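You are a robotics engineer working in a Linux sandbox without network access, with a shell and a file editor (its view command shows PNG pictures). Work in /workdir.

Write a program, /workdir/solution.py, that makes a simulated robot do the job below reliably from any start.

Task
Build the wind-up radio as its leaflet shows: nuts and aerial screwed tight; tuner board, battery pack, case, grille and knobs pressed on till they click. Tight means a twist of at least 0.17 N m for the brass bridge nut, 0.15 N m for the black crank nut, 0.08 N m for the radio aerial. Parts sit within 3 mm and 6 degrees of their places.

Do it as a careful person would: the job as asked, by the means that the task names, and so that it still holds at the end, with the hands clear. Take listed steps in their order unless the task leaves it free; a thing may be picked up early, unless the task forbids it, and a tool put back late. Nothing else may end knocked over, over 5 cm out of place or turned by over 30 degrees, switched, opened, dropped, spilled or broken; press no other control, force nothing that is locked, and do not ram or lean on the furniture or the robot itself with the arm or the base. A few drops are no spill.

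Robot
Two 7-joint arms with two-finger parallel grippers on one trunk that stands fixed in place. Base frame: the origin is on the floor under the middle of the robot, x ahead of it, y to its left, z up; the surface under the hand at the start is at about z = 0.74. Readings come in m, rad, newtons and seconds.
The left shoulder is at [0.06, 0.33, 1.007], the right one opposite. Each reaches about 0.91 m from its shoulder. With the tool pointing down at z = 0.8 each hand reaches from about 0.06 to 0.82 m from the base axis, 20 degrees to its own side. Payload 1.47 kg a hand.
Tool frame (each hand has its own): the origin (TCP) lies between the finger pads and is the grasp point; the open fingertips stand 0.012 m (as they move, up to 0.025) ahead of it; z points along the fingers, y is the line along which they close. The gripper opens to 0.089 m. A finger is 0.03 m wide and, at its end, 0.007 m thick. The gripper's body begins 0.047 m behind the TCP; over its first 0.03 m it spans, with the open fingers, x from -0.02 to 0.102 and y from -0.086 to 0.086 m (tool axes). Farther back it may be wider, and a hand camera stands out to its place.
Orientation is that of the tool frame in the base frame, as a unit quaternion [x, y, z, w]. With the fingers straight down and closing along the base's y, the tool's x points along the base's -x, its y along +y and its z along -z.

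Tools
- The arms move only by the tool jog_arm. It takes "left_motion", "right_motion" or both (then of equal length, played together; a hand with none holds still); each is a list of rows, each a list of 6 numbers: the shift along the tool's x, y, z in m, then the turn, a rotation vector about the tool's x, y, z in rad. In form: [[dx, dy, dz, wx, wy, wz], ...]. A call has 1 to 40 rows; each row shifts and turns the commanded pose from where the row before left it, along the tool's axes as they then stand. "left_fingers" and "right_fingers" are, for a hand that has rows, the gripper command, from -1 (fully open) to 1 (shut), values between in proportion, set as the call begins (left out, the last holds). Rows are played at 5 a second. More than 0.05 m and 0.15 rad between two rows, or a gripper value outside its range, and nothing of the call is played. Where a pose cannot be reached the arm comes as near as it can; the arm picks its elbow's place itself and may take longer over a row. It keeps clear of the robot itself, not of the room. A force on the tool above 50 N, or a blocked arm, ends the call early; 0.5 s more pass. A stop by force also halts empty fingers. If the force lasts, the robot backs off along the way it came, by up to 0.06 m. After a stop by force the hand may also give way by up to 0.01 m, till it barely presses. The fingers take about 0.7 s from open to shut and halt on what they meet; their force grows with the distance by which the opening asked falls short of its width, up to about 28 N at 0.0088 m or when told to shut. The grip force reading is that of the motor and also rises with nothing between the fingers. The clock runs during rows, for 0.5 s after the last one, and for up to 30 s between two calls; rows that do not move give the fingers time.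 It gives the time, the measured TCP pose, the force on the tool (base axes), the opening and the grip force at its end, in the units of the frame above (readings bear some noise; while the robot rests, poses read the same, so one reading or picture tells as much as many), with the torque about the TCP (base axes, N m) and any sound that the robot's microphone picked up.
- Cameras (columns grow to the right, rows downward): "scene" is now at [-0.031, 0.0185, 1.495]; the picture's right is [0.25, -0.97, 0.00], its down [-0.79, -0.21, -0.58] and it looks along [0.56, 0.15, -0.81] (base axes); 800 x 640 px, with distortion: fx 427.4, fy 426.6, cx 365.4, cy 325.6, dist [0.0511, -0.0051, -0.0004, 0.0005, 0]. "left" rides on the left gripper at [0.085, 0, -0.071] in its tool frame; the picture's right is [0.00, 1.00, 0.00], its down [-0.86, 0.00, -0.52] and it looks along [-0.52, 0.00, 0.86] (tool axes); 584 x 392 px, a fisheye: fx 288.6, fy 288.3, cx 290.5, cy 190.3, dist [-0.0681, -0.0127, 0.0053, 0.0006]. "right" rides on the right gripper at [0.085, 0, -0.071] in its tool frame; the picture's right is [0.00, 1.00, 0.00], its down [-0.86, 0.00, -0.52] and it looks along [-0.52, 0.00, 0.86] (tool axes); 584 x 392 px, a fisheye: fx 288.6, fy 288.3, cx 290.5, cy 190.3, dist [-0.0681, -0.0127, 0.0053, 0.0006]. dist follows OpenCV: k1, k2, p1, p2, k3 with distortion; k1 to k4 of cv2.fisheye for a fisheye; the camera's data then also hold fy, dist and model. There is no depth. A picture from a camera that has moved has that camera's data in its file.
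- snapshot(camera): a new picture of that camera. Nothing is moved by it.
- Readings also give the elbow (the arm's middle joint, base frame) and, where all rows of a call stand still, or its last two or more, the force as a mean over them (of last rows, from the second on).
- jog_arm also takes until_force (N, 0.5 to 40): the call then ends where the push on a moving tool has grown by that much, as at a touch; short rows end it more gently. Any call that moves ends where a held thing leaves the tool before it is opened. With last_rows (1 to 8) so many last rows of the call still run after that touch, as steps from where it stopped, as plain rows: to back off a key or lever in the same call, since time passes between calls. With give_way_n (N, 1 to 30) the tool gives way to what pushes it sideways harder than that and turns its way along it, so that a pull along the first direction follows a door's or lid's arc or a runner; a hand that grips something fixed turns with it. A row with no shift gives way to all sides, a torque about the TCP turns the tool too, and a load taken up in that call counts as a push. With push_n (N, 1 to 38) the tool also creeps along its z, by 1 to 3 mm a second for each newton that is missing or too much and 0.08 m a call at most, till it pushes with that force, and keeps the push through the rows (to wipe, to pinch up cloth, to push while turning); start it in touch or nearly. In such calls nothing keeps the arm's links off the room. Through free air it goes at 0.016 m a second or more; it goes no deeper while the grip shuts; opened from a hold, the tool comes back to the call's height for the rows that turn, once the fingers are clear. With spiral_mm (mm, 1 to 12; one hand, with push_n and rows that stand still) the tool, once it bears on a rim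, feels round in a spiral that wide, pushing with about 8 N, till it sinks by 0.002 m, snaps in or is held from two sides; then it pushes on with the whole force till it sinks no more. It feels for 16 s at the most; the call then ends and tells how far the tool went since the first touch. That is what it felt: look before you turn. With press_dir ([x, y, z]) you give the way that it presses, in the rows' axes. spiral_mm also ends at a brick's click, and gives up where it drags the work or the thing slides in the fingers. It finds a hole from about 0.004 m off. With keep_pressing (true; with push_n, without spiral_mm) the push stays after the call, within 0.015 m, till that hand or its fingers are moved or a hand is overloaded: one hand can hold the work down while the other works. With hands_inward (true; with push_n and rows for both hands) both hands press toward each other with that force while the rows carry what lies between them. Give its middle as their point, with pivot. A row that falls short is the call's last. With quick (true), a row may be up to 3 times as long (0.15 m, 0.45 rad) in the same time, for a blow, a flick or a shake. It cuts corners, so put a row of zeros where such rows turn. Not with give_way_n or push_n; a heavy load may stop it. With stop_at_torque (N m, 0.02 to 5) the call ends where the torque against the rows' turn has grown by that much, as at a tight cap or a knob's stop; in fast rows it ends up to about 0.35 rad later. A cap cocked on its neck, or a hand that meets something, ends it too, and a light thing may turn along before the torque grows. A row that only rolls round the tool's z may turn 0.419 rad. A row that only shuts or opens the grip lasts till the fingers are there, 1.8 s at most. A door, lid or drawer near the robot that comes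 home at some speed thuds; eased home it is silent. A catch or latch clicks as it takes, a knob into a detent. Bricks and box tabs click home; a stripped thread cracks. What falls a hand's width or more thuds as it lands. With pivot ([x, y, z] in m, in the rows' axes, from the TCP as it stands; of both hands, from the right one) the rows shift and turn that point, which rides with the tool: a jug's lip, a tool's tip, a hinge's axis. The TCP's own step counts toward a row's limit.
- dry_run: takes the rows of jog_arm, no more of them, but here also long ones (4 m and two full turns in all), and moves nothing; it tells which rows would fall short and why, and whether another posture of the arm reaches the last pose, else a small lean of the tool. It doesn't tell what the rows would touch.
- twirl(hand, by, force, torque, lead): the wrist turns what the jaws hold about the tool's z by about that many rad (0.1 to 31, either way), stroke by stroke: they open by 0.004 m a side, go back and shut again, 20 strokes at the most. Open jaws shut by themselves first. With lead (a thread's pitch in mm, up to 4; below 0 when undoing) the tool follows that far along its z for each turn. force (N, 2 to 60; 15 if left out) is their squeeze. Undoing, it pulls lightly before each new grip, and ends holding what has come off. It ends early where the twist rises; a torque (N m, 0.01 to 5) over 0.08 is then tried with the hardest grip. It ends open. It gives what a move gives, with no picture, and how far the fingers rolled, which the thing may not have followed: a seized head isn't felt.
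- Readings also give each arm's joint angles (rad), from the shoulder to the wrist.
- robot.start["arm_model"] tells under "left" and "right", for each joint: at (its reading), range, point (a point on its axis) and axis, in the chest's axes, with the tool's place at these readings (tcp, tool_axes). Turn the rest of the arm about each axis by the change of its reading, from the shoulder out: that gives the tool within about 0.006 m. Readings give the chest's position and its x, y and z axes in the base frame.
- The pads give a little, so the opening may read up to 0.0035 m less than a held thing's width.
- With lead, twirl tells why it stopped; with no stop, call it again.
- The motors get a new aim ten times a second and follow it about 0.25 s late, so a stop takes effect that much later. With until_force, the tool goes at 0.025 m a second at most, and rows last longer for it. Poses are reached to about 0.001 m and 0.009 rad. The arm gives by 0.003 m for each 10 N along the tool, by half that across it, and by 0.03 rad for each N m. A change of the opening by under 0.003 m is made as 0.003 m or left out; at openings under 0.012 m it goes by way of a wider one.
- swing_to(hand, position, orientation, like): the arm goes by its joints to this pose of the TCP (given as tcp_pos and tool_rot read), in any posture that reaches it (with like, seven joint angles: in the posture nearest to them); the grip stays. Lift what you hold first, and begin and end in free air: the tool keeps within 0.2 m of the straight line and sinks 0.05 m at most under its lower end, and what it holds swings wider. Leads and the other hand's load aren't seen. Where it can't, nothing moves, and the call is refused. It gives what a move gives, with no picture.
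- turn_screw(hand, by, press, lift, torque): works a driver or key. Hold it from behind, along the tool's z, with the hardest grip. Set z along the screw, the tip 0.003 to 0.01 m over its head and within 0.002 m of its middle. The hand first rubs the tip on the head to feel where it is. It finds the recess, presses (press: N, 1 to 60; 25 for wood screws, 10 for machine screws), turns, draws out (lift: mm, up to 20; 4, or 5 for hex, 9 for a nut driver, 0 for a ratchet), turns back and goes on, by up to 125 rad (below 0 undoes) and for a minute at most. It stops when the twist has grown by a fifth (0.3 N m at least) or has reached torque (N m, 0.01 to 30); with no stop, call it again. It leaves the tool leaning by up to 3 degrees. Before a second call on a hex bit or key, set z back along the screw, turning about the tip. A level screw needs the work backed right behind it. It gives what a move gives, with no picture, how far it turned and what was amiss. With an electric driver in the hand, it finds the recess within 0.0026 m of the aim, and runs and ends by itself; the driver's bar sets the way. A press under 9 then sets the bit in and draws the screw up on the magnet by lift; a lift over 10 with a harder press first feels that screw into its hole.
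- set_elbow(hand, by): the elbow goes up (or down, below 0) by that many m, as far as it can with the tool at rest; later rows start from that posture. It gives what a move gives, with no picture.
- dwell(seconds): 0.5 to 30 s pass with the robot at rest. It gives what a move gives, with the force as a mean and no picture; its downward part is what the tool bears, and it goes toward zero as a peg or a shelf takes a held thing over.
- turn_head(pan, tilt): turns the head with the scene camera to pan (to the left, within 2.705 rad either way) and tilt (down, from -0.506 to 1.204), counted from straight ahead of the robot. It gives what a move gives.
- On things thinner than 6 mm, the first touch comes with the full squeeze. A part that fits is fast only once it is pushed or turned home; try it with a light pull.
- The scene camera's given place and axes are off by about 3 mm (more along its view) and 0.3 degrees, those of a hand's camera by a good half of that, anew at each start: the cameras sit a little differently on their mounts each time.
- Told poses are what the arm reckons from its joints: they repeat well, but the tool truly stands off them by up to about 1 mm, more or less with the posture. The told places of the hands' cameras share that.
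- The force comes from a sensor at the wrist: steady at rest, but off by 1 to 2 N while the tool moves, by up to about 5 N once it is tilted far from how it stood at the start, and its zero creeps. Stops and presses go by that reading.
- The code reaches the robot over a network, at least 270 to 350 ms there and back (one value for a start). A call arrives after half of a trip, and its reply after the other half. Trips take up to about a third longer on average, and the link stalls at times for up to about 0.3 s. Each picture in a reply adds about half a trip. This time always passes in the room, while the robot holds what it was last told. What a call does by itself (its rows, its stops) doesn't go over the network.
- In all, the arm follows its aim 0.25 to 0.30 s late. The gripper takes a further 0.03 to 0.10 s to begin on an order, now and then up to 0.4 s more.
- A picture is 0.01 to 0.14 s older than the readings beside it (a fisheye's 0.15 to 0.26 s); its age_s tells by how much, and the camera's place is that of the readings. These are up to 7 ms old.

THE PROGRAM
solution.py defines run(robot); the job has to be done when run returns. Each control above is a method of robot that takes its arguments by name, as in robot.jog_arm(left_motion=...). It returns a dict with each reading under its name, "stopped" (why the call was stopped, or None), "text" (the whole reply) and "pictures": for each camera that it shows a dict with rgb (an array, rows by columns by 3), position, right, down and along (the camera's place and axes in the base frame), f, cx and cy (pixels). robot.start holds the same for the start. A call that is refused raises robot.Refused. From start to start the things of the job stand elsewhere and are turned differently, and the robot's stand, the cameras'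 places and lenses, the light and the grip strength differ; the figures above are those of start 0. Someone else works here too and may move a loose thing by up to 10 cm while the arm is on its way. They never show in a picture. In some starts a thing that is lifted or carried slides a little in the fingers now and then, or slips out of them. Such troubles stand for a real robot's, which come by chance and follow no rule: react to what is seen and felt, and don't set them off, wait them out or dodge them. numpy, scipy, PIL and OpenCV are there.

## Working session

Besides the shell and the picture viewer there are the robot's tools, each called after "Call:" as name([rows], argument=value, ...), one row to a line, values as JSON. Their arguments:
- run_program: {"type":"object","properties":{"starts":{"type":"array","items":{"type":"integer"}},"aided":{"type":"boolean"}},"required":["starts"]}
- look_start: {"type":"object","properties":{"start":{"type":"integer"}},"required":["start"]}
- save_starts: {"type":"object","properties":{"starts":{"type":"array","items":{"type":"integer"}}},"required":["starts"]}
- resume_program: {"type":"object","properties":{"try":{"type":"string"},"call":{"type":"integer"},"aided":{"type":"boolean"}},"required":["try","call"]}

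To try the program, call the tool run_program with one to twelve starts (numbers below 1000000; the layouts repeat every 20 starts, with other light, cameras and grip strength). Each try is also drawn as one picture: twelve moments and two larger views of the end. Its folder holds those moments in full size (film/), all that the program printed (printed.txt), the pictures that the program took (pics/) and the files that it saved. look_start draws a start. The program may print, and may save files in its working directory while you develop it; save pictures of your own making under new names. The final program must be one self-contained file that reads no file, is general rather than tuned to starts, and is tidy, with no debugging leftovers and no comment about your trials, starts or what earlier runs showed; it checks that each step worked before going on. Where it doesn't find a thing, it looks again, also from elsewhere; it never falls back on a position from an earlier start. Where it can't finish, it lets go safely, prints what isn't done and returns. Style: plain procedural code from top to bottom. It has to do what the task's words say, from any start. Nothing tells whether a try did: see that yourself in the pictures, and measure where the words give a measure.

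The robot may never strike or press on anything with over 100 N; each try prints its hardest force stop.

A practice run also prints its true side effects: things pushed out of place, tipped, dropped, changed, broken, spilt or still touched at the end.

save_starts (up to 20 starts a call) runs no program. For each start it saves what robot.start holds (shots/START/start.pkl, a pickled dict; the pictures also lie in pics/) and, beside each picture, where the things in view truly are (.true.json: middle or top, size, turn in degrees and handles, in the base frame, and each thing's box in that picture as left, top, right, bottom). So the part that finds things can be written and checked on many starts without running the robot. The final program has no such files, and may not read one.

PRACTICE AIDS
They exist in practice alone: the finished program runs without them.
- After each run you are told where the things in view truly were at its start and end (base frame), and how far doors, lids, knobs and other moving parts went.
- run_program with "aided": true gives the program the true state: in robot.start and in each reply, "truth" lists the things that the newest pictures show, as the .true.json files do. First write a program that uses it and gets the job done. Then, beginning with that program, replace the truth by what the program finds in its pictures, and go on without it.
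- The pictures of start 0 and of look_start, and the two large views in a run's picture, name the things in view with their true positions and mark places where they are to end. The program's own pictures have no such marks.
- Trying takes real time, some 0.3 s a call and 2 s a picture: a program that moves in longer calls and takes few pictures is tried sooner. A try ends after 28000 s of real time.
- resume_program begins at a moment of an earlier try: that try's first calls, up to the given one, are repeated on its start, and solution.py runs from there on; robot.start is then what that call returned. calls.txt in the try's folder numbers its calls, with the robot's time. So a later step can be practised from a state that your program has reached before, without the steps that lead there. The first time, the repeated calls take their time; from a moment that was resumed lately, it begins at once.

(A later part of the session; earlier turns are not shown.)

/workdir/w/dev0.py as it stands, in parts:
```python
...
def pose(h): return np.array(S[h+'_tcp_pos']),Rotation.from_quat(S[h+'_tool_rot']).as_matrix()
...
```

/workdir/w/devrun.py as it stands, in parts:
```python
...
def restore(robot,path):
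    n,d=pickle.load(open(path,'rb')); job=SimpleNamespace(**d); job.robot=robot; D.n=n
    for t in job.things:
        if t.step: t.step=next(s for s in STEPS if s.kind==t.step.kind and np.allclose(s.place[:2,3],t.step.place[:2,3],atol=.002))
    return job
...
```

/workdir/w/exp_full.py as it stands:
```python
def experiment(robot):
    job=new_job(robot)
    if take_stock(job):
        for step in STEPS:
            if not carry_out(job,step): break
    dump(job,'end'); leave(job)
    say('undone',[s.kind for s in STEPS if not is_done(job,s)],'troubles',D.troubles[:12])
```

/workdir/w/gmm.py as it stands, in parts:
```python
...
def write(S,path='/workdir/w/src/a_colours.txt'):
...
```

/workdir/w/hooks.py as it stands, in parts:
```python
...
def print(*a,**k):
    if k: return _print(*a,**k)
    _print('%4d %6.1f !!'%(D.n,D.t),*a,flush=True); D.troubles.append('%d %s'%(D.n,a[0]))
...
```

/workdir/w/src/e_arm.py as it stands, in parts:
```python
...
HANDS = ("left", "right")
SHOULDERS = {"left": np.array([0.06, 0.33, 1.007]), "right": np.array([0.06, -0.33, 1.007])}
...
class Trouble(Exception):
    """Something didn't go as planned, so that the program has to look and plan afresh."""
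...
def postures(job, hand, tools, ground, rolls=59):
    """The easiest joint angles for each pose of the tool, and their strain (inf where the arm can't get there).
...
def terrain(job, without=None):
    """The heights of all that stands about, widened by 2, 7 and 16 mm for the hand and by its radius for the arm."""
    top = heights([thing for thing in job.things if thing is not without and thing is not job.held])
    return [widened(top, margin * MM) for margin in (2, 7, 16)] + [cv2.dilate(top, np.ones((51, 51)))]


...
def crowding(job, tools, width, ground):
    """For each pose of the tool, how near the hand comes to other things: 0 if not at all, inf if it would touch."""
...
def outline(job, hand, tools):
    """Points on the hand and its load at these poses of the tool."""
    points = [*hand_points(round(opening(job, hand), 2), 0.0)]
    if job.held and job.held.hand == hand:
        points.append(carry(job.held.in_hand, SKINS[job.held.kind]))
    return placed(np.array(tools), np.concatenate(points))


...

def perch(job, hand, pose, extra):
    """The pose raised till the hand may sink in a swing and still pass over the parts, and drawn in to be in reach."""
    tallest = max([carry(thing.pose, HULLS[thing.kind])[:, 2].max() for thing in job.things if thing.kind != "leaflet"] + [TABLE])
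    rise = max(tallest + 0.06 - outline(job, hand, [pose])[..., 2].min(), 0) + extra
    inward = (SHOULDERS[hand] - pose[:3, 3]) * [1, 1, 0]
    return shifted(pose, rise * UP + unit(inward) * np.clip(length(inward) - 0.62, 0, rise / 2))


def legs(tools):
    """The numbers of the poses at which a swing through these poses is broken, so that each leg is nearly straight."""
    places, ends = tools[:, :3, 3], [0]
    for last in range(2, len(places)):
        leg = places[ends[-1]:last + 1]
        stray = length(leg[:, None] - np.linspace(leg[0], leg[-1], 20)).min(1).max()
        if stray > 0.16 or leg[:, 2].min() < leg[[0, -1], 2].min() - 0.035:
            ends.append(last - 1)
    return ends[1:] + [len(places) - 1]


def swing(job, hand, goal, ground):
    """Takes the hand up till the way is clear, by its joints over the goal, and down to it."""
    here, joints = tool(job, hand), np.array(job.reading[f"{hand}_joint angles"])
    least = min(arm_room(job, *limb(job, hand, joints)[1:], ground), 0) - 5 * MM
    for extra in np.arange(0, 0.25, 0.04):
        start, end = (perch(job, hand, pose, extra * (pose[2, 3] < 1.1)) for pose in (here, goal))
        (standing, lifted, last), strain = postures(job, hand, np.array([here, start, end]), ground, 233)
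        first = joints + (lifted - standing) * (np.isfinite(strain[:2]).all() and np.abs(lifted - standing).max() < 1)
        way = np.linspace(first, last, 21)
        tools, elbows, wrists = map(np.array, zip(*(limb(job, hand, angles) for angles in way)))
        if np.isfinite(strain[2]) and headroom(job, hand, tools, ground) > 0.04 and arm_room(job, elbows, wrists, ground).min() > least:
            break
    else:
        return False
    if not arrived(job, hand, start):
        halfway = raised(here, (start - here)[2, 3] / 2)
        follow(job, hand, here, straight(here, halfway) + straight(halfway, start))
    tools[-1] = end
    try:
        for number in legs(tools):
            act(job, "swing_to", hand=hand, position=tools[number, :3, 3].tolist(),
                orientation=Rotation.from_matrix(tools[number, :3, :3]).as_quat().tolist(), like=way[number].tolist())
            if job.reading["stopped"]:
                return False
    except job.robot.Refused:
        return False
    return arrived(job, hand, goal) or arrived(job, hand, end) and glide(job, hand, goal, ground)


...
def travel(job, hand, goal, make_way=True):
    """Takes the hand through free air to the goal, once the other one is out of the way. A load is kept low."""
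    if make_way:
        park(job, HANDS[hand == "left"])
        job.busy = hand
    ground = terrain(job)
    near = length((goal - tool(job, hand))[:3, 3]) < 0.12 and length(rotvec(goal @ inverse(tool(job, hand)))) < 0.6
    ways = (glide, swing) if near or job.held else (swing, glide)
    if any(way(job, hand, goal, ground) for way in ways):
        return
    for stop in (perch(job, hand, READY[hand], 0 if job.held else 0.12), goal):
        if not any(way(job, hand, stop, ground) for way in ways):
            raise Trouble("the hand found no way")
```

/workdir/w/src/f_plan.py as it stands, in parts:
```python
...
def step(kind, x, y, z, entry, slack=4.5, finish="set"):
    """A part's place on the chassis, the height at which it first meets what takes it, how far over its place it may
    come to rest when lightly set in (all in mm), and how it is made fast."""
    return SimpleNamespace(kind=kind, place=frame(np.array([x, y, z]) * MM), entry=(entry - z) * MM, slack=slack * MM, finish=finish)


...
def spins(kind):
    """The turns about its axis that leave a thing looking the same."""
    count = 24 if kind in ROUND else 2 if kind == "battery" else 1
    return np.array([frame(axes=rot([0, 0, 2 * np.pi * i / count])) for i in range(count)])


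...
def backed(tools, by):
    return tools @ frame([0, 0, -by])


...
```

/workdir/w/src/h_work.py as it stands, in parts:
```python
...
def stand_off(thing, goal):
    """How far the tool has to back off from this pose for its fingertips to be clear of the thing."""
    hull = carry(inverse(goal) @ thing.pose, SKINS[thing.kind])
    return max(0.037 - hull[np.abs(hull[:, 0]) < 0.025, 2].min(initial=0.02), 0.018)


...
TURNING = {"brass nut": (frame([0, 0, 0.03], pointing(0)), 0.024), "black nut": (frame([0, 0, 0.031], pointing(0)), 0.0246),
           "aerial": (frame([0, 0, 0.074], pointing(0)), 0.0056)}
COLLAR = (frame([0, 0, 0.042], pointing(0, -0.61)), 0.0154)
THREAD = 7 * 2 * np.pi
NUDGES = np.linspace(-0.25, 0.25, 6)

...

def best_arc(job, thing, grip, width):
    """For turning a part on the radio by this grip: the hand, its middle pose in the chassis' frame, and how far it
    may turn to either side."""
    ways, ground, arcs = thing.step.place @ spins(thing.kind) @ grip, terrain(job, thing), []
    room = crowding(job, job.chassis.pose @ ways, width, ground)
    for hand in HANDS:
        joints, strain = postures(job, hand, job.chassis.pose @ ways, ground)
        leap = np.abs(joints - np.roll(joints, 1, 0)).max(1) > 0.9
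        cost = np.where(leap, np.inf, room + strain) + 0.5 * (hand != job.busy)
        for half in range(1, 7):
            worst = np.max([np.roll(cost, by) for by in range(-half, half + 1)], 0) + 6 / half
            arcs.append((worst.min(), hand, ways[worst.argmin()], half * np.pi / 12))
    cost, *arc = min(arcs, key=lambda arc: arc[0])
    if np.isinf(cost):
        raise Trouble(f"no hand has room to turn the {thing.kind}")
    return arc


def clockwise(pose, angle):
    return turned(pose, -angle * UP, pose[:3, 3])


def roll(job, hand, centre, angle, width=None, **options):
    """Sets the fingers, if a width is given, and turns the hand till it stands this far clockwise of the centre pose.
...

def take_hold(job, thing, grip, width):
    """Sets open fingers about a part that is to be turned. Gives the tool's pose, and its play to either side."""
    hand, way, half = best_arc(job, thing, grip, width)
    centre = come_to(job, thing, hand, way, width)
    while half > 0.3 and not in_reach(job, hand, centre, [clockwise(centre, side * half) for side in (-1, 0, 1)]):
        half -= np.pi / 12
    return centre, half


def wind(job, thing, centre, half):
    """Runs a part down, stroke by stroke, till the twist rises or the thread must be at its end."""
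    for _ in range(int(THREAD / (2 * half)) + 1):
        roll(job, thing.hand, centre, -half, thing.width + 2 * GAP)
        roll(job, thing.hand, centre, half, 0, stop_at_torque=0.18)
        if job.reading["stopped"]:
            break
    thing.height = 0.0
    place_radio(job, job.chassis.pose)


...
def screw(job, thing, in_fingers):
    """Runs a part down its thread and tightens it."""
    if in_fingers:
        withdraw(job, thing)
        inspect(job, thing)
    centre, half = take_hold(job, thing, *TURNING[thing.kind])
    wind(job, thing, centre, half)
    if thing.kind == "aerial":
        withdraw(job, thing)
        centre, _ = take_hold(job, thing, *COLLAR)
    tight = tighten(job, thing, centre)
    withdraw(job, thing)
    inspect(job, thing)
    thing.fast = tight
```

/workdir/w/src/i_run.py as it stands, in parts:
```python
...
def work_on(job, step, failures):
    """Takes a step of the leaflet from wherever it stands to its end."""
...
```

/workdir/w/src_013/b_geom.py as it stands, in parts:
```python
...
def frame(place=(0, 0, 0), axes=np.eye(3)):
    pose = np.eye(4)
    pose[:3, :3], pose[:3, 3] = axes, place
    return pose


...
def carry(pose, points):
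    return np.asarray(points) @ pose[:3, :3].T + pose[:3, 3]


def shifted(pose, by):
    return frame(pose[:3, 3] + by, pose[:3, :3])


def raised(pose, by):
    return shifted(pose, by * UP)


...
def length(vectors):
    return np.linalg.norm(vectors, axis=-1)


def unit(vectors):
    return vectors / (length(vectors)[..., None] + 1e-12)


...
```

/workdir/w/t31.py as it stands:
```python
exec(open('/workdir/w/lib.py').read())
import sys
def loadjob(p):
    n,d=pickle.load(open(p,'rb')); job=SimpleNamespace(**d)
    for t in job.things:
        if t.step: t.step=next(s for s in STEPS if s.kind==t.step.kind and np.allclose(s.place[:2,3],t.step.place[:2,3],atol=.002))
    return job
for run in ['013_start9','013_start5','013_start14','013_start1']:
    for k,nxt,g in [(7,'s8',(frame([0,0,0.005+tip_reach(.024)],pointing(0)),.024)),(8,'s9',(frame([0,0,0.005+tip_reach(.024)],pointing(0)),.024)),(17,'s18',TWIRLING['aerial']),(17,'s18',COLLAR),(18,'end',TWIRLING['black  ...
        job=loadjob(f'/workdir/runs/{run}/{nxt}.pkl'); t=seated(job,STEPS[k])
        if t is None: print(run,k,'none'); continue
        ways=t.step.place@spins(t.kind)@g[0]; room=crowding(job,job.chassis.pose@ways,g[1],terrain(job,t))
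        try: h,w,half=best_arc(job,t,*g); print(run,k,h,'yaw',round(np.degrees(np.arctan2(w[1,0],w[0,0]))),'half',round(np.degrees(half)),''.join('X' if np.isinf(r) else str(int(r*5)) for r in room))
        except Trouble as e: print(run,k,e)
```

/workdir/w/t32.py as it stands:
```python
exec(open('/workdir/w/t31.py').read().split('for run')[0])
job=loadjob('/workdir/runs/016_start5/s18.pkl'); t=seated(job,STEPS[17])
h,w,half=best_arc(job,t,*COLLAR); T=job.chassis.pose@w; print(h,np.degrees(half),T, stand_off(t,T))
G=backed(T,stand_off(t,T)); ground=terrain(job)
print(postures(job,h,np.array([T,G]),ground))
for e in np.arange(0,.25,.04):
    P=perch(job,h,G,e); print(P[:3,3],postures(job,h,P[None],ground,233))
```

```bash
cd /workdir/w; python3 - <<'E'
s=open('src/h_work.py').read()
old=s[s.index('def best_arc('):s.index('def clockwise(')]
new='''def best_arc(job, thing, grip, width, widest):
    """For turning a part on the radio by this grip: the hand, its middle pose in the chassis' frame, and how far it
    may turn to either side, at most by so many twelfths of a half turn."""
    ways, ground, arcs = thing.step.place @ spins(thing.kind) @ grip, terrain(job, thing), []
    tools = job.chassis.pose @ ways
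    room, over = crowding(job, tools, width, ground), frame(0.04 * UP) @ backed(tools, stand_off(thing, tools[0]))
    for hand in HANDS:
        joints, strain = postures(job, hand, tools, ground)
        leap = np.abs(joints - np.roll(joints, 1, 0)).max(1) > 0.9
        cost = np.where(leap, np.inf, room + strain)
        coming = np.minimum(postures(job, hand, over, ground)[1], 8) + 0.5 * (hand != job.busy) + 0.3 * job.random.random(len(ways))
        for half in range(1, widest + 1):
            worst = np.max([np.roll(cost, by) for by in range(-half, half + 1)], 0) + coming + 6 / half
            arcs.append((worst.min(), hand, ways[worst.argmin()], half * np.pi / 12))
    cost, *arc = min(arcs, key=lambda arc: arc[0])
    if np.isinf(cost):
        raise Trouble(f"no hand has room to turn the {thing.kind}")
    return arc


'''
s=s.replace(old,new)
s=s.replace('def take_hold(job, thing, grip, width):','def take_hold(job, thing, grip, width, widest):').replace('best_arc(job, thing, grip, width)\n','best_arc(job, thing, grip, width, widest)\n')
s=s.replace('*TURNING[thing.kind])','*TURNING[thing.kind], 6)').replace('*COLLAR)','*COLLAR, 1)')
s=s.replace('THREAD = 7 * 2 * np.pi\n','TURNS = {"brass nut": 7.2, "black nut": 7.2, "aerial": 4.4}\n').replace('range(int(THREAD / (2 * half)) + 1)','range(int(TURNS[thing.kind] * np.pi / half) + 1)')
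open('src/h_work.py','w').write(s)
s=open('src/e_arm.py').read()
old=s[s.index('def perch('):s.index('def legs(')]
new='''def perch(job, hand, pose, extra, ground):
    """The pose raised till the hand may sink in a swing and still pass over the parts, and drawn in to be in reach."""
    tallest = max([carry(thing.pose, HULLS[thing.kind])[:, 2].max() for thing in job.things if thing.kind != "leaflet"] + [TABLE])
    rise = max(tallest + 0.06 - outline(job, hand, [pose])[..., 2].min(), 0) + extra
    inward, shares = unit((SHOULDERS[hand] - pose[:3, 3]) * [1, 1, 0]), np.linspace(0, 0.9, 7)
    poses = np.array([shifted(pose, rise * (UP + share * inward)) for share in shares])
    return poses[(np.minimum(postures(job, hand, poses, ground)[1], 99) + 3 * shares).argmin()]


'''
s=s.replace(old,new).replace('extra * (pose[2, 3] < 1.1))','extra * (pose[2, 3] < 1.1), ground)').replace('0 if job.held else 0.12), goal','0 if job.held else 0.12, ground), goal')
s=s.replace('''        halfway = raised(here, (start - here)[2, 3] / 2)
''','''        halfway = raised(here, max((start - here)[2, 3] - length((start - here)[:2, 3]), (start - here)[2, 3] / 2))
''') if False else s
open('src/e_arm.py','w').write(s)
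E
sed -i 's/\*COLLAR)/*COLLAR,1)/; s/perch(job,h,G,e)/perch(job,h,G,e,ground)/' t32.py; python3 t32.py | head -8; grep -n "^ 72[0-5] " /workdir/runs/016_start5/calls.txt | cut -c1-150; head -3 /workdir/runs/016_start5/calls.txt | cut -c1-200
```

```text
left 14.999999999999998 [[ 0.57  0.72 -0.4   0.56]
 [ 0.59 -0.69 -0.41  0.19]
 [-0.57  0.   -0.82  0.86]
 [ 0.    0.    0.    1.  ]] 0.0729192540418517
(array([[ 0.07,  0.58,  0.  ,  1.59,  0.46,  1.41,  0.7 ],
       [ 0.1 ,  0.62, -0.13,  1.35,  0.49,  1.63,  0.7 ]]), array([0.03, 0.05]))
[0.59 0.22 1.01] (array([[-0.11,  0.6 ,  0.18,  1.15,  0.36,  1.81,  0.88]]), array([0.18]))
[0.57 0.22 1.05] (array([[-0.08,  0.52,  0.11,  1.15,  0.41,  1.88,  0.88]]), array([0.14]))
1 0.3 s dry_run
2 6.5 s jog_arm
3 9.7 s swing_to
```

```bash
cd /workdir/w; cat > exp.py <<'E'
def experiment(robot):
    job=restore(robot,'/workdir/runs/013_start5/s17.pkl'); job.clicked=False
    def tr():
        r=robot.snapshot(camera='scene'); T=r['truth']; T=T['things'] if isinstance(T,dict) else T
        return [(x.get('yaw'),x['centre']) for x in T if any(k in x['name'] for k in('aerial','chassis'))]
    f=roll
    def roll2(job,hand,centre,angle,width=None,**o):
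        r=f(job,hand,centre,angle,width,**o)
        if centre[2,2]>-.99: log('roll %.2f'%angle,width,r,tr())
        return r
    globals()['roll']=roll2
    g=tighten
    def t2(job,thing,centre):
        r=g(job,thing,centre); log('again'); g(job,thing,centre); g(job,thing,centre); return True
    globals()['tighten']=t2
    work_on(job,STEPS[17],[])
    say(D.troubles)
E
```

```text
(no output)
```

Call:
resume_program(try="013_start5", call=644, aided=true)

```text
start 5: the program ran to its end; ended at 1573 s after 119 calls; force stops 0; side effects: none; picture: runs/017_start5/film.png
truly, at the start (base frame, m): radio chassis middle [0.554, 0.083, 0.796], turned 62.0 degrees; spring drum middle [0.713, -0.234, 0.78], turned -155.0 degrees; cream gear middle [0.454, -0.387, 0.757], turned -112.0 degrees; red gear middle [0.537, -0.433, 0.757], turned -99.0 degrees; small dynamo middle [0.56, -0.167, 0.77], turned 146.0 degrees; white spacer middle [0.397, -0.311, 0.757], turned 30.0 degrees; white spacer middle [0.399, -0.217, 0.757], turned -160.0 degrees; blue gear bridge middle [0.468, -0.227, 0.769], turned -86.0 degrees; small loudspeaker middle [0.72, -0.386, 0.764], turned -146.0 degrees; yellow crank middle [0.357, -0.044, 0.755], turned -67.0 degrees; brass bridge nut middle [0.381, 0.061, 0.747], turned -124.0 degrees; brass bridge nut middle [0.351, -0.343, 0.747], turned -74.0 degrees; tuner board middle [0.33, 0.153, 0.749], turned -165.0 degrees; green battery pack middle [0.375, 0.256, 0.747], turned 147.0 degrees; teal radio case middle [0.685, 0.424, 0.779], turned -178.0 degrees; speaker grille middle [0.492, 0.358, 0.747], turned -29.0 degrees
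truly, at the end (base frame, m): radio chassis middle [0.552, 0.083, 0.796], turned 62.0 degrees; spring drum middle [0.497, 0.055, 0.792], turned -150.0 degrees; yellow crank middle [0.508, 0.076, 0.845], turned 61.0 degrees; teal radio case middle [0.552, 0.083, 0.791], turned 62.0 degrees; speaker grille middle [0.55, 0.006, 0.822], turned -26.0 degrees; black crank nut middle [0.406, -0.161, 0.749], turned -42.0 degrees; radio aerial middle [0.558, 0.19, 0.869], turned -39.0 degrees; orange radio knob middle [0.599, 0.106, 0.824], turned -13.0 degrees; orange radio knob middle [0.577, 0.065, 0.824], turned -169.0 degrees; radio leaflet middle [0.825, 0.068, 0.873], turned -85.0 degrees
[]
```

```bash
cd /workdir/runs; grep -v "^ *[0-9]* *[0-9.]*  \. " 017_start5/log.txt | cut -c1-150 | sed -n '10,70p'; grep -i "crack\|sound\|REFUS" 017_start5/log.txt | head -3
```

```text
 667 1424.9 arc left 90
 675 1439.7 radio 0.65 [0.4 0.1 0.1] [-0.   0.  -0.2]
 698 1503.5 arc left 15
 705 1512.6 radio 0.59 [-1.1 -0.3 -0. ] [-0.   0.   0.1]
 707 1518.8 tighten
 709 1520.2 roll 0.25 0.0254 -0.04 [(62.0, [0.551, 0.082, 0.796]), (-21.0, [0.558, 0.19, 0.869])]
 711 1522.6 roll -0.25 0.0254 -0.01 [(62.0, [0.551, 0.082, 0.796]), (-21.0, [0.558, 0.19, 0.869])]
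 714 1525.4 roll -0.15 None 0.04 [(62.0, [0.552, 0.082, 0.796]), (-27.0, [0.558, 0.19, 0.869])]
 716 1527.0 roll -0.05 None 0.09 [(62.0, [0.552, 0.082, 0.796]), (-32.0, [0.558, 0.19, 0.869])]
 718 1528.5 roll 0.05 None 0.1 [(62.0, [0.552, 0.082, 0.796]), (-38.0, [0.558, 0.19, 0.869])]
 720 1530.1 roll 0.15 None 0.14 [(62.0, [0.552, 0.082, 0.796]), (-40.0, [0.558, 0.19, 0.869])]
 722 1531.7 roll 0.25 None 0.04 [(62.0, [0.552, 0.082, 0.796]), (-40.0, [0.558, 0.19, 0.869])]
 724 1533.6 roll 0.25 0.0254 -0.03 [(62.0, [0.552, 0.082, 0.796]), (-40.0, [0.558, 0.19, 0.869])]
 726 1536.0 roll -0.25 0.0254 -0.01 [(62.0, [0.552, 0.082, 0.796]), (-40.0, [0.558, 0.19, 0.869])]
 729 1538.9 roll -0.15 None 0.1 [(62.0, [0.552, 0.082, 0.796]), (-40.0, [0.558, 0.19, 0.869])]
 729 1538.9 tighten -> True
 729 1538.9 again
 729 1538.9 tighten
 731 1541.4 roll 0.25 0.0254 -0.02 [(62.0, [0.552, 0.082, 0.796]), (-40.0, [0.558, 0.19, 0.869])]
 733 1543.8 roll -0.25 0.0254 0.01 [(62.0, [0.552, 0.082, 0.796]), (-40.0, [0.558, 0.19, 0.869])]
 736 1546.6 roll -0.15 None 0.05 [(62.0, [0.552, 0.082, 0.796]), (-40.0, [0.558, 0.19, 0.869])]
 738 1548.2 roll -0.05 None 0.16 [(62.0, [0.552, 0.082, 0.796]), (-40.0, [0.558, 0.19, 0.869])]
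 740 1549.8 roll 0.05 None 0.2 [(62.0, [0.552, 0.082, 0.796]), (-40.0, [0.558, 0.19, 0.869])]
 742 1551.3 roll 0.15 None 0.18 [(62.0, [0.552, 0.082, 0.796]), (-40.0, [0.558, 0.19, 0.869])]
 744 1552.9 roll 0.25 None 0.07 [(62.0, [0.552, 0.082, 0.796]), (-40.0, [0.558, 0.19, 0.869])]
 744 1552.9 tighten -> True
 744 1552.9 tighten
 746 1555.3 roll 0.25 0.0254 -0.03 [(62.0, [0.552, 0.082, 0.796]), (-40.0, [0.558, 0.19, 0.869])]
 748 1557.7 roll -0.25 0.0254 -0.03 [(62.0, [0.552, 0.082, 0.796]), (-40.0, [0.558, 0.19, 0.869])]
 751 1560.5 roll -0.15 None 0.04 [(62.0, [0.552, 0.083, 0.796]), (-39.0, [0.558, 0.19, 0.869])]
 753 1562.1 roll -0.05 None 0.12 [(62.0, [0.552, 0.083, 0.796]), (-40.0, [0.558, 0.19, 0.869])]
 755 1563.6 roll 0.05 None 0.22 [(62.0, [0.552, 0.083, 0.796]), (-40.0, [0.558, 0.19, 0.869])]
 757 1565.2 roll 0.15 None 0.17 [(62.0, [0.552, 0.083, 0.796]), (-40.0, [0.558, 0.19, 0.869])]
 759 1566.7 roll 0.25 None 0.1 [(62.0, [0.552, 0.083, 0.796]), (-40.0, [0.558, 0.19, 0.869])]
 759 1566.7 tighten -> True
 763 1572.1 radio 0.59 [0.7 0.4 0. ] [-0.1  0.   0. ]
 763 1572.1 refit aerial[558. 189. 868.] tilt0 c1.1 s0.69 [-0.2  0.1 -0.6]
 763 1572.1 ## []
 763 1572.1 cpu 16
```

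```bash
cd /workdir/w; cp exp_full.py exp.py
cat > summ.py <<'E'
import sys,glob,re
for d in sorted(glob.glob(f'/workdir/runs/{sys.argv[1]}_start*'),key=lambda d:int(d.split('start')[1])):
    t=open(d+'/log.txt').read().split('\n')
    print(d.split('/')[-1],t[-2][:40],'|',' '.join(re.sub(r'.*end (.*) (\w)\w+ (\d+)s',lambda m:m[3]+('' if m[2]=='T' else '!'),l) for l in t if '==== end' in l))
    last=None;n=0
    for l in t:
        if ' !! ' in l or 'crack' in l or ' pop' in l or 'thud' in l or 'REFUSED' in l or 'above 50' in l or 'blocked' in l:
            m=l[12:]
            if m!=last and n<14: print('     ',l[:11],m[-130:]); n+=1
            last=m
E
```

```text
(no output)
```

Call:
run_program(starts=[0,2,4,6,8,10,3,12])

```text
start 0: the program ran to its end; ended at 930 s after 492 calls; force stops 0; side effects: none; picture: runs/018_start0/film.png
truly, at the start (base frame, m): radio chassis middle [0.462, 0.219, 0.796], turned -180.0 degrees; spring drum middle [0.7, -0.037, 0.78], turned 18.0 degrees; cream gear middle [0.571, -0.083, 0.771], turned -51.0 degrees; red gear middle [0.354, 0.005, 0.757], turned -114.0 degrees; small dynamo middle [0.509, -0.235, 0.754], turned -30.0 degrees; white spacer middle [0.343, 0.087, 0.757], turned -56.0 degrees; white spacer middle [0.313, 0.223, 0.757], turned 104.0 degrees; blue gear bridge middle [0.492, -0.026, 0.769], turned -90.0 degrees; small loudspeaker middle [0.585, -0.257, 0.764], turned 93.0 degrees; yellow crank middle [0.299, 0.294, 0.755], turned 99.0 degrees; brass bridge nut middle [0.326, 0.098, 0.747], turned -147.0 degrees; brass bridge nut middle [0.635, 0.171, 0.747], turned -55.0 degrees; tuner board middle [0.626, 0.379, 0.749], turned -77.0 degrees; green battery pack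 middle [0.4, 0.518, 0.747], turned -66.0 degrees; teal radio case middle [0.621, 0.628, 0.779], turned 51.0 degrees; speaker grille middle [0.298, 0.52, 0.747], turned -63.0 degrees
truly, at the end (base frame, m): radio chassis middle [0.461, 0.221, 0.796], turned -180.0 degrees; spring drum middle [0.511, 0.186, 0.792], turned 30.0 degrees; cream gear middle [0.476, 0.186, 0.769], turned -51.0 degrees; red gear middle [0.446, 0.185, 0.769], turned 18.0 degrees; small dynamo middle [0.42, 0.185, 0.768], turned -85.0 degrees; white spacer middle [0.554, 0.187, 0.769], turned 49.0 degrees; white spacer middle [0.388, 0.185, 0.769], turned 92.0 degrees; blue gear bridge middle [0.47, 0.186, 0.79], turned -180.0 degrees; small loudspeaker middle [0.585, -0.257, 0.764], turned 93.0 degrees; yellow crank middle [0.299, 0.294, 0.755], turned 99.0 degrees; brass bridge nut middle [0.553, 0.186, 0.8], turned 132.0 degrees; brass bridge nut middle [0.387, 0.185, 0.8], turned -77.0 degrees; tuner board middle [0.626, 0.379, 0.749], turned -77.0 degrees; green battery pack middle [0.4, 0.518, 0.747], turned -66.0 degrees; teal radio case middle [0.621, 0.628, 0.779], turned 51.0 degrees; speaker grille middle [0.298, 0.52, 0.747], turned -63.0 degrees
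undone ['battery', 'tuner', 'speaker', 'case', 'knob', 'knob', 'grille', 'crank', 'aerial', 'black nut'] troubles ['490 battery: no way was found to take the battery', '490 battery: no way was found to take the battery', '490 battery: no way was found to take the battery', '490 battery: no way was found to take the battery', '490 battery: no way was found to take the battery', '490 battery: no way was found to take the battery', '490 battery: no way was found to take the battery', '490 battery: no way was found to take the battery', '490 battery: no way was found to take the battery', '490 battery: no way was found to take the battery']

start 2: the program ran to its end; ended at 6307 s after 3793 calls; force stops 0; side effects: none; picture: runs/018_start2/film.png
truly, at the start (base frame, m): radio chassis middle [0.52, 0.2, 0.796], turned -90.0 degrees; spring drum middle [0.386, -0.054, 0.78], turned -103.0 degrees; cream gear middle [0.614, -0.134, 0.771], turned 2.0 degrees; red gear middle [0.439, 0.031, 0.757], turned 160.0 degrees; small dynamo middle [0.675, -0.279, 0.754], turned 178.0 degrees; white spacer middle [0.321, 0.164, 0.757], turned 49.0 degrees; white spacer middle [0.403, 0.125, 0.757], turned -122.0 degrees; blue gear bridge middle [0.533, -0.083, 0.769], turned -88.0 degrees; small loudspeaker middle [0.413, -0.189, 0.764], turned 21.0 degrees; yellow crank middle [0.377, 0.027, 0.755], turned 93.0 degrees; brass bridge nut middle [0.322, 0.039, 0.747], turned -15.0 degrees; brass bridge nut middle [0.668, 0.12, 0.747], turned -127.0 degrees; tuner board middle [0.379, 0.316, 0.749], turned 44.0 degrees; green battery pack middle [0.669, 0.246, 0.747], turned 7.0 degrees; teal radio case middle [0.572, 0.521, 0.779], turned -91.0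 degrees; speaker grille middle [0.394, 0.59, 0.747], turned -169.0 degrees
truly, at the end (base frame, m): radio chassis middle [0.519, 0.197, 0.796], turned -91.0 degrees; spring drum middle [0.555, 0.247, 0.792], turned -65.0 degrees; cream gear middle [0.555, 0.211, 0.769], turned 107.0 degrees; red gear middle [0.554, 0.181, 0.769], turned 14.0 degrees; small dynamo middle [0.553, 0.155, 0.768], turned -65.0 degrees; white spacer middle [0.553, 0.123, 0.769], turned 62.0 degrees; white spacer middle [0.556, 0.288, 0.769], turned -108.0 degrees; blue gear bridge middle [0.554, 0.205, 0.79], turned -91.0 degrees; small loudspeaker middle [0.413, -0.189, 0.764], turned 21.0 degrees; yellow crank middle [0.376, 0.027, 0.755], turned 92.0 degrees; brass bridge nut middle [0.514, 0.231, 0.764], turned 15.0 degrees; brass bridge nut middle [0.556, 0.289, 0.8], turned -148.0 degrees; tuner board middle [0.379, 0.316, 0.749], turned 44.0 degrees; green battery pack middle [0.669, 0.246, 0.747], turned 7.0 degrees; teal radio case middle [0.572, 0.521, 0.779], turned -91.0 degrees; speaker grille middle [0.394, 0.59, 0.747], turned -169.0 degrees
undone ['brass nut', 'battery', 'tuner', 'speaker', 'case', 'knob', 'knob', 'grille', 'crank', 'aerial', 'black nut'] troubles ['58 dynamo: the dynamo slipped out of the fingers', '132 drum: the drum slipped out of the fingers', '160 drum: the drum slipped out of the fingers', '331 brass nut: the brass nut slipped out of the fingers', '344 brass nut: the brass nut slipped out of the fingers', "833 brass nut: the brass nut wasn't found", "1205 brass nut: the brass nut wasn't found", "1548 brass nut: the brass nut wasn't found", "1862 brass nut: the brass nut wasn't found", "2173 brass nut: the brass nut wasn't found", "2510 brass nut: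 the brass nut wasn't found", "2838 brass nut: the brass nut wasn't found"]

start 4: the program ran to its end; ended at 938 s after 497 calls; force stops 0; side effects: none; picture: runs/018_start4/film.png
truly, at the start (base frame, m): radio chassis middle [0.629, 0.166, 0.796], turned 178.0 degrees; spring drum middle [0.473, -0.105, 0.78], turned 129.0 degrees; cream gear middle [0.46, -0.324, 0.757], turned 108.0 degrees; red gear middle [0.645, -0.021, 0.757], turned 109.0 degrees; small dynamo middle [0.457, -0.017, 0.756], turned 5.0 degrees; white spacer middle [0.673, -0.073, 0.747], turned 168.0 degrees; white spacer middle [0.717, -0.081, 0.757], turned -80.0 degrees; blue gear bridge middle [0.566, -0.198, 0.769], turned -90.0 degrees; small loudspeaker middle [0.568, -0.016, 0.764], turned -69.0 degrees; yellow crank middle [0.463, 0.053, 0.755], turned 90.0 degrees; brass bridge nut middle [0.762, 0.039, 0.747], turned -14.0 degrees; brass bridge nut middle [0.451, -0.231, 0.747], turned -162.0 degrees; tuner board middle [0.352, 0.14, 0.745], turned 85.0 degrees; green battery pack middle [0.382, -0.094, 0.747], turned -162.0 degrees; teal radio case middle [0.617, 0.454, 0.779], turned -179.0 degrees; speaker grille middle [0.39, 0.329, 0.747], turned 104.0 degrees
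truly, at the end (base frame, m): radio chassis middle [0.628, 0.166, 0.796], turned 178.0 degrees; spring drum middle [0.677, 0.13, 0.792], turned 123.0 degrees; cream gear middle [0.642, 0.131, 0.769], turned -86.0 degrees; red gear middle [0.612, 0.132, 0.769], turned 95.0 degrees; small dynamo middle [0.586, 0.133, 0.768], turned -120.0 degrees; white spacer middle [0.554, 0.134, 0.769], turned -76.0 degrees; blue gear bridge middle [0.636, 0.132, 0.79], turned 178.0 degrees; small loudspeaker middle [0.568, -0.016, 0.764], turned -69.0 degrees; yellow crank middle [0.463, 0.053, 0.755], turned 90.0 degrees; brass bridge nut middle [0.553, 0.134, 0.8], turned 29.0 degrees; brass bridge nut middle [0.719, 0.129, 0.8], turned -177.0 degrees; tuner board middle [0.352, 0.14, 0.745], turned 85.0 degrees; green battery pack middle [0.382, -0.094, 0.747], turned -162.0 degrees; teal radio case middle [0.617, 0.454, 0.779], turned -179.0 degrees; speaker grille middle [0.39, 0.329, 0.747], turned 104.0 degrees; black crank nut middle [0.662, 0.044, 0.749], turned -18.0 degrees
undone ['battery', 'tuner', 'speaker', 'case', 'knob', 'knob', 'grille', 'crank', 'aerial', 'black nut'] troubles ['494 battery: no way was found to take the battery', '494 battery: no way was found to take the battery', '494 battery: no way was found to take the battery', '494 battery: no way was found to take the battery', '494 battery: no way was found to take the battery', '494 battery: no way was found to take the battery', '494 battery: no way was found to take the battery', '494 battery: no way was found to take the battery', '494 battery: no way was found to take the battery', '494 battery: no way was found to take the battery']

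start 6: the program ran to its end; ended at 1552 s after 832 calls; force stops 0; side effects: none; picture: runs/018_start6/film.png
truly, at the start (base frame, m): radio chassis middle [0.513, 0.057, 0.796], turned 38.0 degrees; spring drum middle [0.581, -0.211, 0.794], turned 76.0 degrees; cream gear middle [0.332, -0.264, 0.757], turned -4.0 degrees; red gear middle [0.39, -0.139, 0.755], turned -86.0 degrees; small dynamo middle [0.387, -0.298, 0.756], turned -139.0 degrees; white spacer middle [0.32, -0.186, 0.757], turned -54.0 degrees; white spacer middle [0.269, -0.078, 0.757], turned -144.0 degrees; blue gear bridge middle [0.442, -0.226, 0.769], turned -90.0 degrees; small loudspeaker middle [0.58, -0.46, 0.764], turned 110.0 degrees; yellow crank middle [0.303, 0.25, 0.755], turned 11.0 degrees; brass bridge nut middle [0.365, -0.153, 0.747], turned -93.0 degrees; brass bridge nut middle [0.339, -0.088, 0.747], turned -22.0 degrees; tuner board middle [0.313, 0.099, 0.771], turned -95.0 degrees; green battery pack middle [0.306, -0.024, 0.747], turned 80.0 degrees; teal radio case middle [0.544, 0.324, 0.779], turned 3.0 degrees; speaker grille middle [0.323, 0.476, 0.747], turned 71.0 degrees
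truly, at the end (base frame, m): radio chassis middle [0.512, 0.058, 0.796], turned 39.0 degrees; spring drum middle [0.451, 0.054, 0.792], turned 55.0 degrees; yellow crank middle [0.468, 0.067, 0.847], turned 37.0 degrees; teal radio case middle [0.512, 0.058, 0.791], turned 39.0 degrees; speaker grille middle [0.481, -0.012, 0.822], turned 65.0 degrees; black crank nut middle [0.451, 0.054, 0.849], turned 29.0 degrees; radio aerial middle [0.56, 0.154, 0.869], turned -58.0 degrees; orange radio knob middle [0.565, 0.06, 0.824], turned -78.0 degrees; orange radio knob middle [0.529, 0.032, 0.824], turned 102.0 degrees
undone [] troubles ["103 cream gear: the cream gear isn't where it was"]

start 8: the program ran to its end; ended at 2275 s after 1255 calls; force stops 0; side effects: pressed on outside room west with the arm or base; picture: runs/018_start8/film.png
truly, at the start (base frame, m): radio chassis middle [0.57, 0.2, 0.796], turned -90.0 degrees; spring drum middle [0.669, -0.289, 0.78], turned -153.0 degrees; cream gear middle [0.725, -0.103, 0.756], turned 13.0 degrees; red gear middle [0.486, 0.021, 0.757], turned -154.0 degrees; small dynamo middle [0.449, -0.058, 0.756], turned -157.0 degrees; white spacer middle [0.613, -0.097, 0.771], turned 9.0 degrees; white spacer middle [0.659, -0.065, 0.771], turned 70.0 degrees; blue gear bridge middle [0.542, -0.076, 0.769], turned -90.0 degrees; small loudspeaker middle [0.435, -0.251, 0.764], turned 138.0 degrees; yellow crank middle [0.412, 0.411, 0.755], turned 4.0 degrees; brass bridge nut middle [0.43, 0.164, 0.747], turned -75.0 degrees; brass bridge nut middle [0.359, 0.017, 0.747], turned 11.0 degrees; tuner board middle [0.697, 0.089, 0.749], turned -45.0 degrees; green battery pack middle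 [0.542, 0.376, 0.747], turned 29.0 degrees; teal radio case middle [0.772, 0.538, 0.779], turned 138.0 degrees; speaker grille middle [0.472, 0.587, 0.747], turned -62.0 degrees
truly, at the end (base frame, m): radio chassis middle [0.57, 0.2, 0.796], turned -90.0 degrees; spring drum middle [0.605, 0.251, 0.792], turned -163.0 degrees; yellow crank middle [0.604, 0.228, 0.847], turned -92.0 degrees; teal radio case middle [0.57, 0.2, 0.791], turned -90.0 degrees; speaker grille middle [0.535, 0.268, 0.822], turned -98.0 degrees; black crank nut middle [0.605, 0.251, 0.849], turned -130.0 degrees; radio aerial middle [0.615, 0.103, 0.869], turned -88.0 degrees; orange radio knob middle [0.539, 0.157, 0.824], turned 9.0 degrees; orange radio knob middle [0.539, 0.203, 0.824], turned 17.0 degrees
undone [] troubles ["64 drum: the drum isn't where it was", '110 drum: the drum slipped out of the fingers', '218 cream gear: no hand gets to the place on the radio', '256 cream gear: no hand gets to the place on the radio', '670 tuner: the tuner slipped out of the fingers', "696 tuner: the tuner isn't where it was", '792 speaker: the speaker slipped out of the fingers', '826 speaker: the hand found no way', '839 speaker: the hand found no way', '855 speaker: the speaker slipped out of the fingers']

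start 10: the program ran to its end; ended at 499 s after 269 calls; force stops 0; side effects: none; picture: runs/018_start10/film.png
truly, at the start (base frame, m): radio chassis middle [0.57, 0.2, 0.796], turned -90.0 degrees; spring drum middle [0.596, -0.299, 0.78], turned -155.0 degrees; cream gear middle [0.7, 0.045, 0.757], turned 21.0 degrees; red gear middle [0.479, -0.091, 0.757], turned -23.0 degrees; small dynamo middle [0.724, -0.049, 0.756], turned 109.0 degrees; white spacer middle [0.7, 0.136, 0.757], turned 171.0 degrees; white spacer middle [0.457, -0.014, 0.747], turned 29.0 degrees; blue gear bridge middle [0.542, -0.076, 0.769], turned -90.0 degrees; small loudspeaker middle [0.788, -0.151, 0.764], turned 123.0 degrees; yellow crank middle [0.415, 0.08, 0.755], turned 123.0 degrees; brass bridge nut middle [0.486, -0.036, 0.747], turned -101.0 degrees; brass bridge nut middle [0.427, -0.24, 0.747], turned -177.0 degrees; tuner board middle [0.409, 0.227, 0.749], turned -143.0 degrees; green battery pack middle [0.406, -0.173, 0.747], turned 82.0 degrees; teal radio case middle [0.598, 0.534, 0.779], turned -91.0 degrees; speaker grille middle [0.457, 0.573, 0.747], turned 18.0 degrees
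truly, at the end (base frame, m): radio chassis middle [0.57, 0.2, 0.796], turned -90.0 degrees; spring drum middle [0.605, 0.25, 0.792], turned 2.0 degrees; cream gear middle [0.605, 0.215, 0.769], turned 177.0 degrees; red gear middle [0.564, 0.117, 0.765], turned 9.0 degrees; small dynamo middle [0.605, 0.159, 0.768], turned -171.0 degrees; white spacer middle [0.7, 0.136, 0.757], turned 171.0 degrees; white spacer middle [0.457, -0.014, 0.747], turned 29.0 degrees; blue gear bridge middle [0.542, -0.076, 0.769], turned -90.0 degrees; small loudspeaker middle [0.788, -0.151, 0.764], turned 123.0 degrees; yellow crank middle [0.415, 0.08, 0.755], turned 123.0 degrees; brass bridge nut middle [0.486, -0.036, 0.747], turned -101.0 degrees; brass bridge nut middle [0.427, -0.24, 0.747], turned -177.0 degrees; tuner board middle [0.409, 0.227, 0.749], turned -143.0 degrees; green battery pack middle [0.406, -0.173, 0.747], turned 82.0 degrees; teal radio case middle [0.598, 0.534, 0.779], turned -91.0 degrees; speaker grille middle [0.457, 0.573, 0.747], turned 18.0 degrees
undone ['red gear', 'spacer', 'spacer', 'bridge', 'brass nut', 'brass nut', 'battery', 'tuner', 'speaker', 'case', 'knob', 'knob', 'grille', 'crank', 'aerial', 'black nut'] troubles ["165 red gear: the red gear isn't where it was", '250 red gear: the red gear slipped out of the fingers', '267 red gear: no way was found to take the red gear', '267 red gear: no way was found to take the red gear', '267 red gear: no way was found to take the red gear', '267 red gear: no way was found to take the red gear', '267 red gear: no way was found to take the red gear', '267 red gear: no way was found to take the red gear', '267 red gear: no way was found to take the red gear', '267 red gear: no way was found to take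 the red gear']

start 3: the program ran to its end; ended at 1820 s after 1039 calls; force stops 0; side effects: none; picture: runs/018_start3/film.png
truly, at the start (base frame, m): radio chassis middle [0.65, 0.162, 0.796], turned 88.0 degrees; spring drum middle [0.591, -0.329, 0.78], turned -39.0 degrees; cream gear middle [0.445, -0.127, 0.757], turned -83.0 degrees; red gear middle [0.726, -0.009, 0.757], turned 161.0 degrees; small dynamo middle [0.734, -0.104, 0.756], turned 167.0 degrees; white spacer middle [0.404, 0.07, 0.757], turned 10.0 degrees; white spacer middle [0.418, -0.051, 0.757], turned 35.0 degrees; blue gear bridge middle [0.534, -0.125, 0.769], turned -91.0 degrees; small loudspeaker middle [0.414, -0.209, 0.764], turned 149.0 degrees; yellow crank middle [0.456, 0.017, 0.755], turned 81.0 degrees; brass bridge nut middle [0.386, -0.007, 0.747], turned 9.0 degrees; brass bridge nut middle [0.521, 0.042, 0.747], turned -55.0 degrees; tuner board middle [0.481, 0.24, 0.749], turned 6.0 degrees; green battery pack middle [0.501, 0.104, 0.747], turned 28.0 degrees; teal radio case middle [0.621, 0.474, 0.779], turned -170.0 degrees; speaker grille middle [0.433, 0.534, 0.747], turned 127.0 degrees
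truly, at the end (base frame, m): radio chassis middle [0.651, 0.163, 0.796], turned 87.0 degrees; spring drum middle [0.613, 0.115, 0.792], turned -32.0 degrees; yellow crank middle [0.615, 0.137, 0.847], turned 85.0 degrees; teal radio case middle [0.651, 0.163, 0.791], turned 87.0 degrees; speaker grille middle [0.682, 0.093, 0.822], turned 130.0 degrees; black crank nut middle [0.614, 0.115, 0.849], turned 80.0 degrees; radio aerial middle [0.612, 0.263, 0.869], turned -154.0 degrees; orange radio knob middle [0.685, 0.204, 0.824], turned -36.0 degrees; orange radio knob middle [0.682, 0.158, 0.824], turned 62.0 degrees
undone [] troubles ["145 red gear: the red gear isn't where it was", "465 battery: the battery isn't where it was"]

start 12: the program ran to its end; ended at 1847 s after 992 calls; force stops 0; side effects: none; picture: runs/018_start12/film.png
truly, at the start (base frame, m): radio chassis middle [0.623, 0.204, 0.796], turned 55.0 degrees; spring drum middle [0.514, -0.313, 0.787], turned 126.0 degrees; cream gear middle [0.362, -0.168, 0.757], turned 114.0 degrees; red gear middle [0.766, -0.251, 0.757], turned -170.0 degrees; small dynamo middle [0.386, -0.098, 0.756], turned 12.0 degrees; white spacer middle [0.447, -0.069, 0.757], turned 144.0 degrees; white spacer middle [0.718, -0.197, 0.757], turned -73.0 degrees; blue gear bridge middle [0.542, -0.126, 0.769], turned -90.0 degrees; small loudspeaker middle [0.655, -0.339, 0.764], turned 86.0 degrees; yellow crank middle [0.446, 0.128, 0.755], turned -123.0 degrees; brass bridge nut middle [0.725, 0.028, 0.747], turned 125.0 degrees; brass bridge nut middle [0.486, -0.222, 0.747], turned -9.0 degrees; tuner board middle [0.431, 0.265, 0.749], turned 110.0 degrees; green battery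 pack middle [0.406, 0.022, 0.747], turned 24.0 degrees; teal radio case middle [0.718, 0.556, 0.779], turned 50.0 degrees; speaker grille middle [0.412, 0.47, 0.747], turned -139.0 degrees
truly, at the end (base frame, m): radio chassis middle [0.627, 0.214, 0.796], turned 54.0 degrees; yellow crank middle [0.582, 0.212, 0.847], turned 52.0 degrees; teal radio case middle [0.627, 0.214, 0.791], turned 54.0 degrees; speaker grille middle [0.614, 0.138, 0.822], turned -147.0 degrees; black crank nut middle [0.569, 0.194, 0.849], turned 101.0 degrees; radio aerial middle [0.648, 0.319, 0.869], turned -85.0 degrees; orange radio knob middle [0.677, 0.23, 0.824], turned 167.0 degrees; orange radio knob middle [0.65, 0.193, 0.824], turned 171.0 degrees
undone [] troubles ["779 aerial: the aerial didn't go onto its place"]
```

```bash
cd /workdir/w; python3 summ.py 018
```

```text
018_start0  492  930.3 cpu 228 | 255 41 43 42 40 48 40 162 140 30!
         3    4.0  1 | stopped in row 9 (right hand): the arm was blocked (forearm on something outside); the commanded pose is now the measured one
        89  196.5 m so far: 54 N | stops so far: 2 | stopped in row 14 (right hand): the arm was blocked; the commanded pose is now the measured one
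       131  267.7 REFUSED swing_to it found no way there; nothing moved
       490  896.2 !! battery: no way was found to take the battery
018_start2 3793 6307.3 cpu 579 | 190 138 42 38 36 43 42 306 5414!
        58  133.6 !! dynamo: the dynamo slipped out of the fingers
       132  269.6 !! drum: the drum slipped out of the fingers
       331  599.0 !! brass nut: the brass nut slipped out of the fingers
       344  620.2 Tz 0.02 w0.0 heard: thud | stopped in row 12 (left hand): the held thing left the tool; the commanded pose is now the measured one
       344  620.2 !! brass nut: the brass nut slipped out of the fingers
       585 1019.7 REFUSED swing_to it found no way there; nothing moved
       833 1432.5 !! brass nut: the brass nut wasn't found
      1121 1916.7 REFUSED swing_to it found no way there; nothing moved
      1205 2060.6 !! brass nut: the brass nut wasn't found
      1222 2085.3 REFUSED swing_to it found no way there; nothing moved
      1548 2623.2 !! brass nut: the brass nut wasn't found
      1719 2912.2 REFUSED swing_to it found no way there; nothing moved
      1862 3146.7 !! brass nut: the brass nut wasn't found
      1878 3178.6 REFUSED swing_to it found no way there; nothing moved
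018_start3 1039 1819.5 cpu 179 | 44 46 44 84 35 66 38 170 140 328 137 37 42 38 37 42 37 185 141
       145  266.6 !! red gear: the red gear isn't where it was
       465  827.3 !! battery: the battery isn't where it was
018_start4  497  937.6 cpu 224 | 46 47 86 39 37 143 52 173 149 29!
       286  521.9 REFUSED swing_to it found no way there; nothing moved
       494  900.3 !! battery: no way was found to take the battery
018_start6  832 1552.2 cpu 129 | 43 45 87 74 61 41 49 193 156 74 50 37 46 46 55 45 42 155 146
       103  206.9 !! cream gear: the cream gear isn't where it was
       605 1112.2 REFUSED swing_to it found no way there; nothing moved
018_start8 1255 2275.2 cpu 218 | 71 220 221 45 48 35 36 186 142 89 278 307 41 34 42 41 36 169 173
        64  143.9 !! drum: the drum isn't where it was
       110  216.1 Tz 0.02 w0.0 heard: thud | stopped in row 8 (right hand): the held thing left the tool; the commanded pose is now the measured one
       110  216.1 !! drum: the drum slipped out of the fingers
       218  400.6 !! cream gear: no hand gets to the place on the radio
       295  531.5 REFUSED swing_to it found no way there; nothing moved
       670 1211.0 !! tuner: the tuner slipped out of the fingers
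       696 1263.8 !! tuner: the tuner isn't where it was
       792 1446.2 !! speaker: the speaker slipped out of the fingers
       817 1489.4  1 | stopped in row 5 (right hand): the arm was blocked (forearm on something outside); the commanded pose is now the measured one
       819 1491.1  2 | stopped in row 3 (right hand): the arm was blocked (forearm on something outside); the commanded pose is now the measured one
       826 1505.5  3 | stopped in row 5 (right hand): the arm was blocked (forearm on something outside); the commanded pose is now the measured one
       826 1505.5 !! speaker: the hand found no way
       837 1528.2 m so far: 238 N | stops so far: 4 | stopped in row 5 (right hand): the arm was blocked; the commanded pose is now the measured one
       839 1531.1  5 | stopped in row 4 (right hand): the arm was blocked (forearm on something outside); the commanded pose is now the measured one
018_start10  269  498.6 cpu 97 | 40 72 78 175!
       165  300.9 !! red gear: the red gear isn't where it was
       250  437.5 !! red gear: the red gear slipped out of the fingers
       267  463.1 !! red gear: no way was found to take the red gear
018_start12  992 1846.6 cpu 171 | 105 90 46 42 47 61 35 179 144 81 144 44 46 62 36 37 42 371 176
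        83  163.6 REFUSED swing_to it found no way there; nothing moved
       779 1425.6 !! aerial: the aerial didn't go onto its place
```

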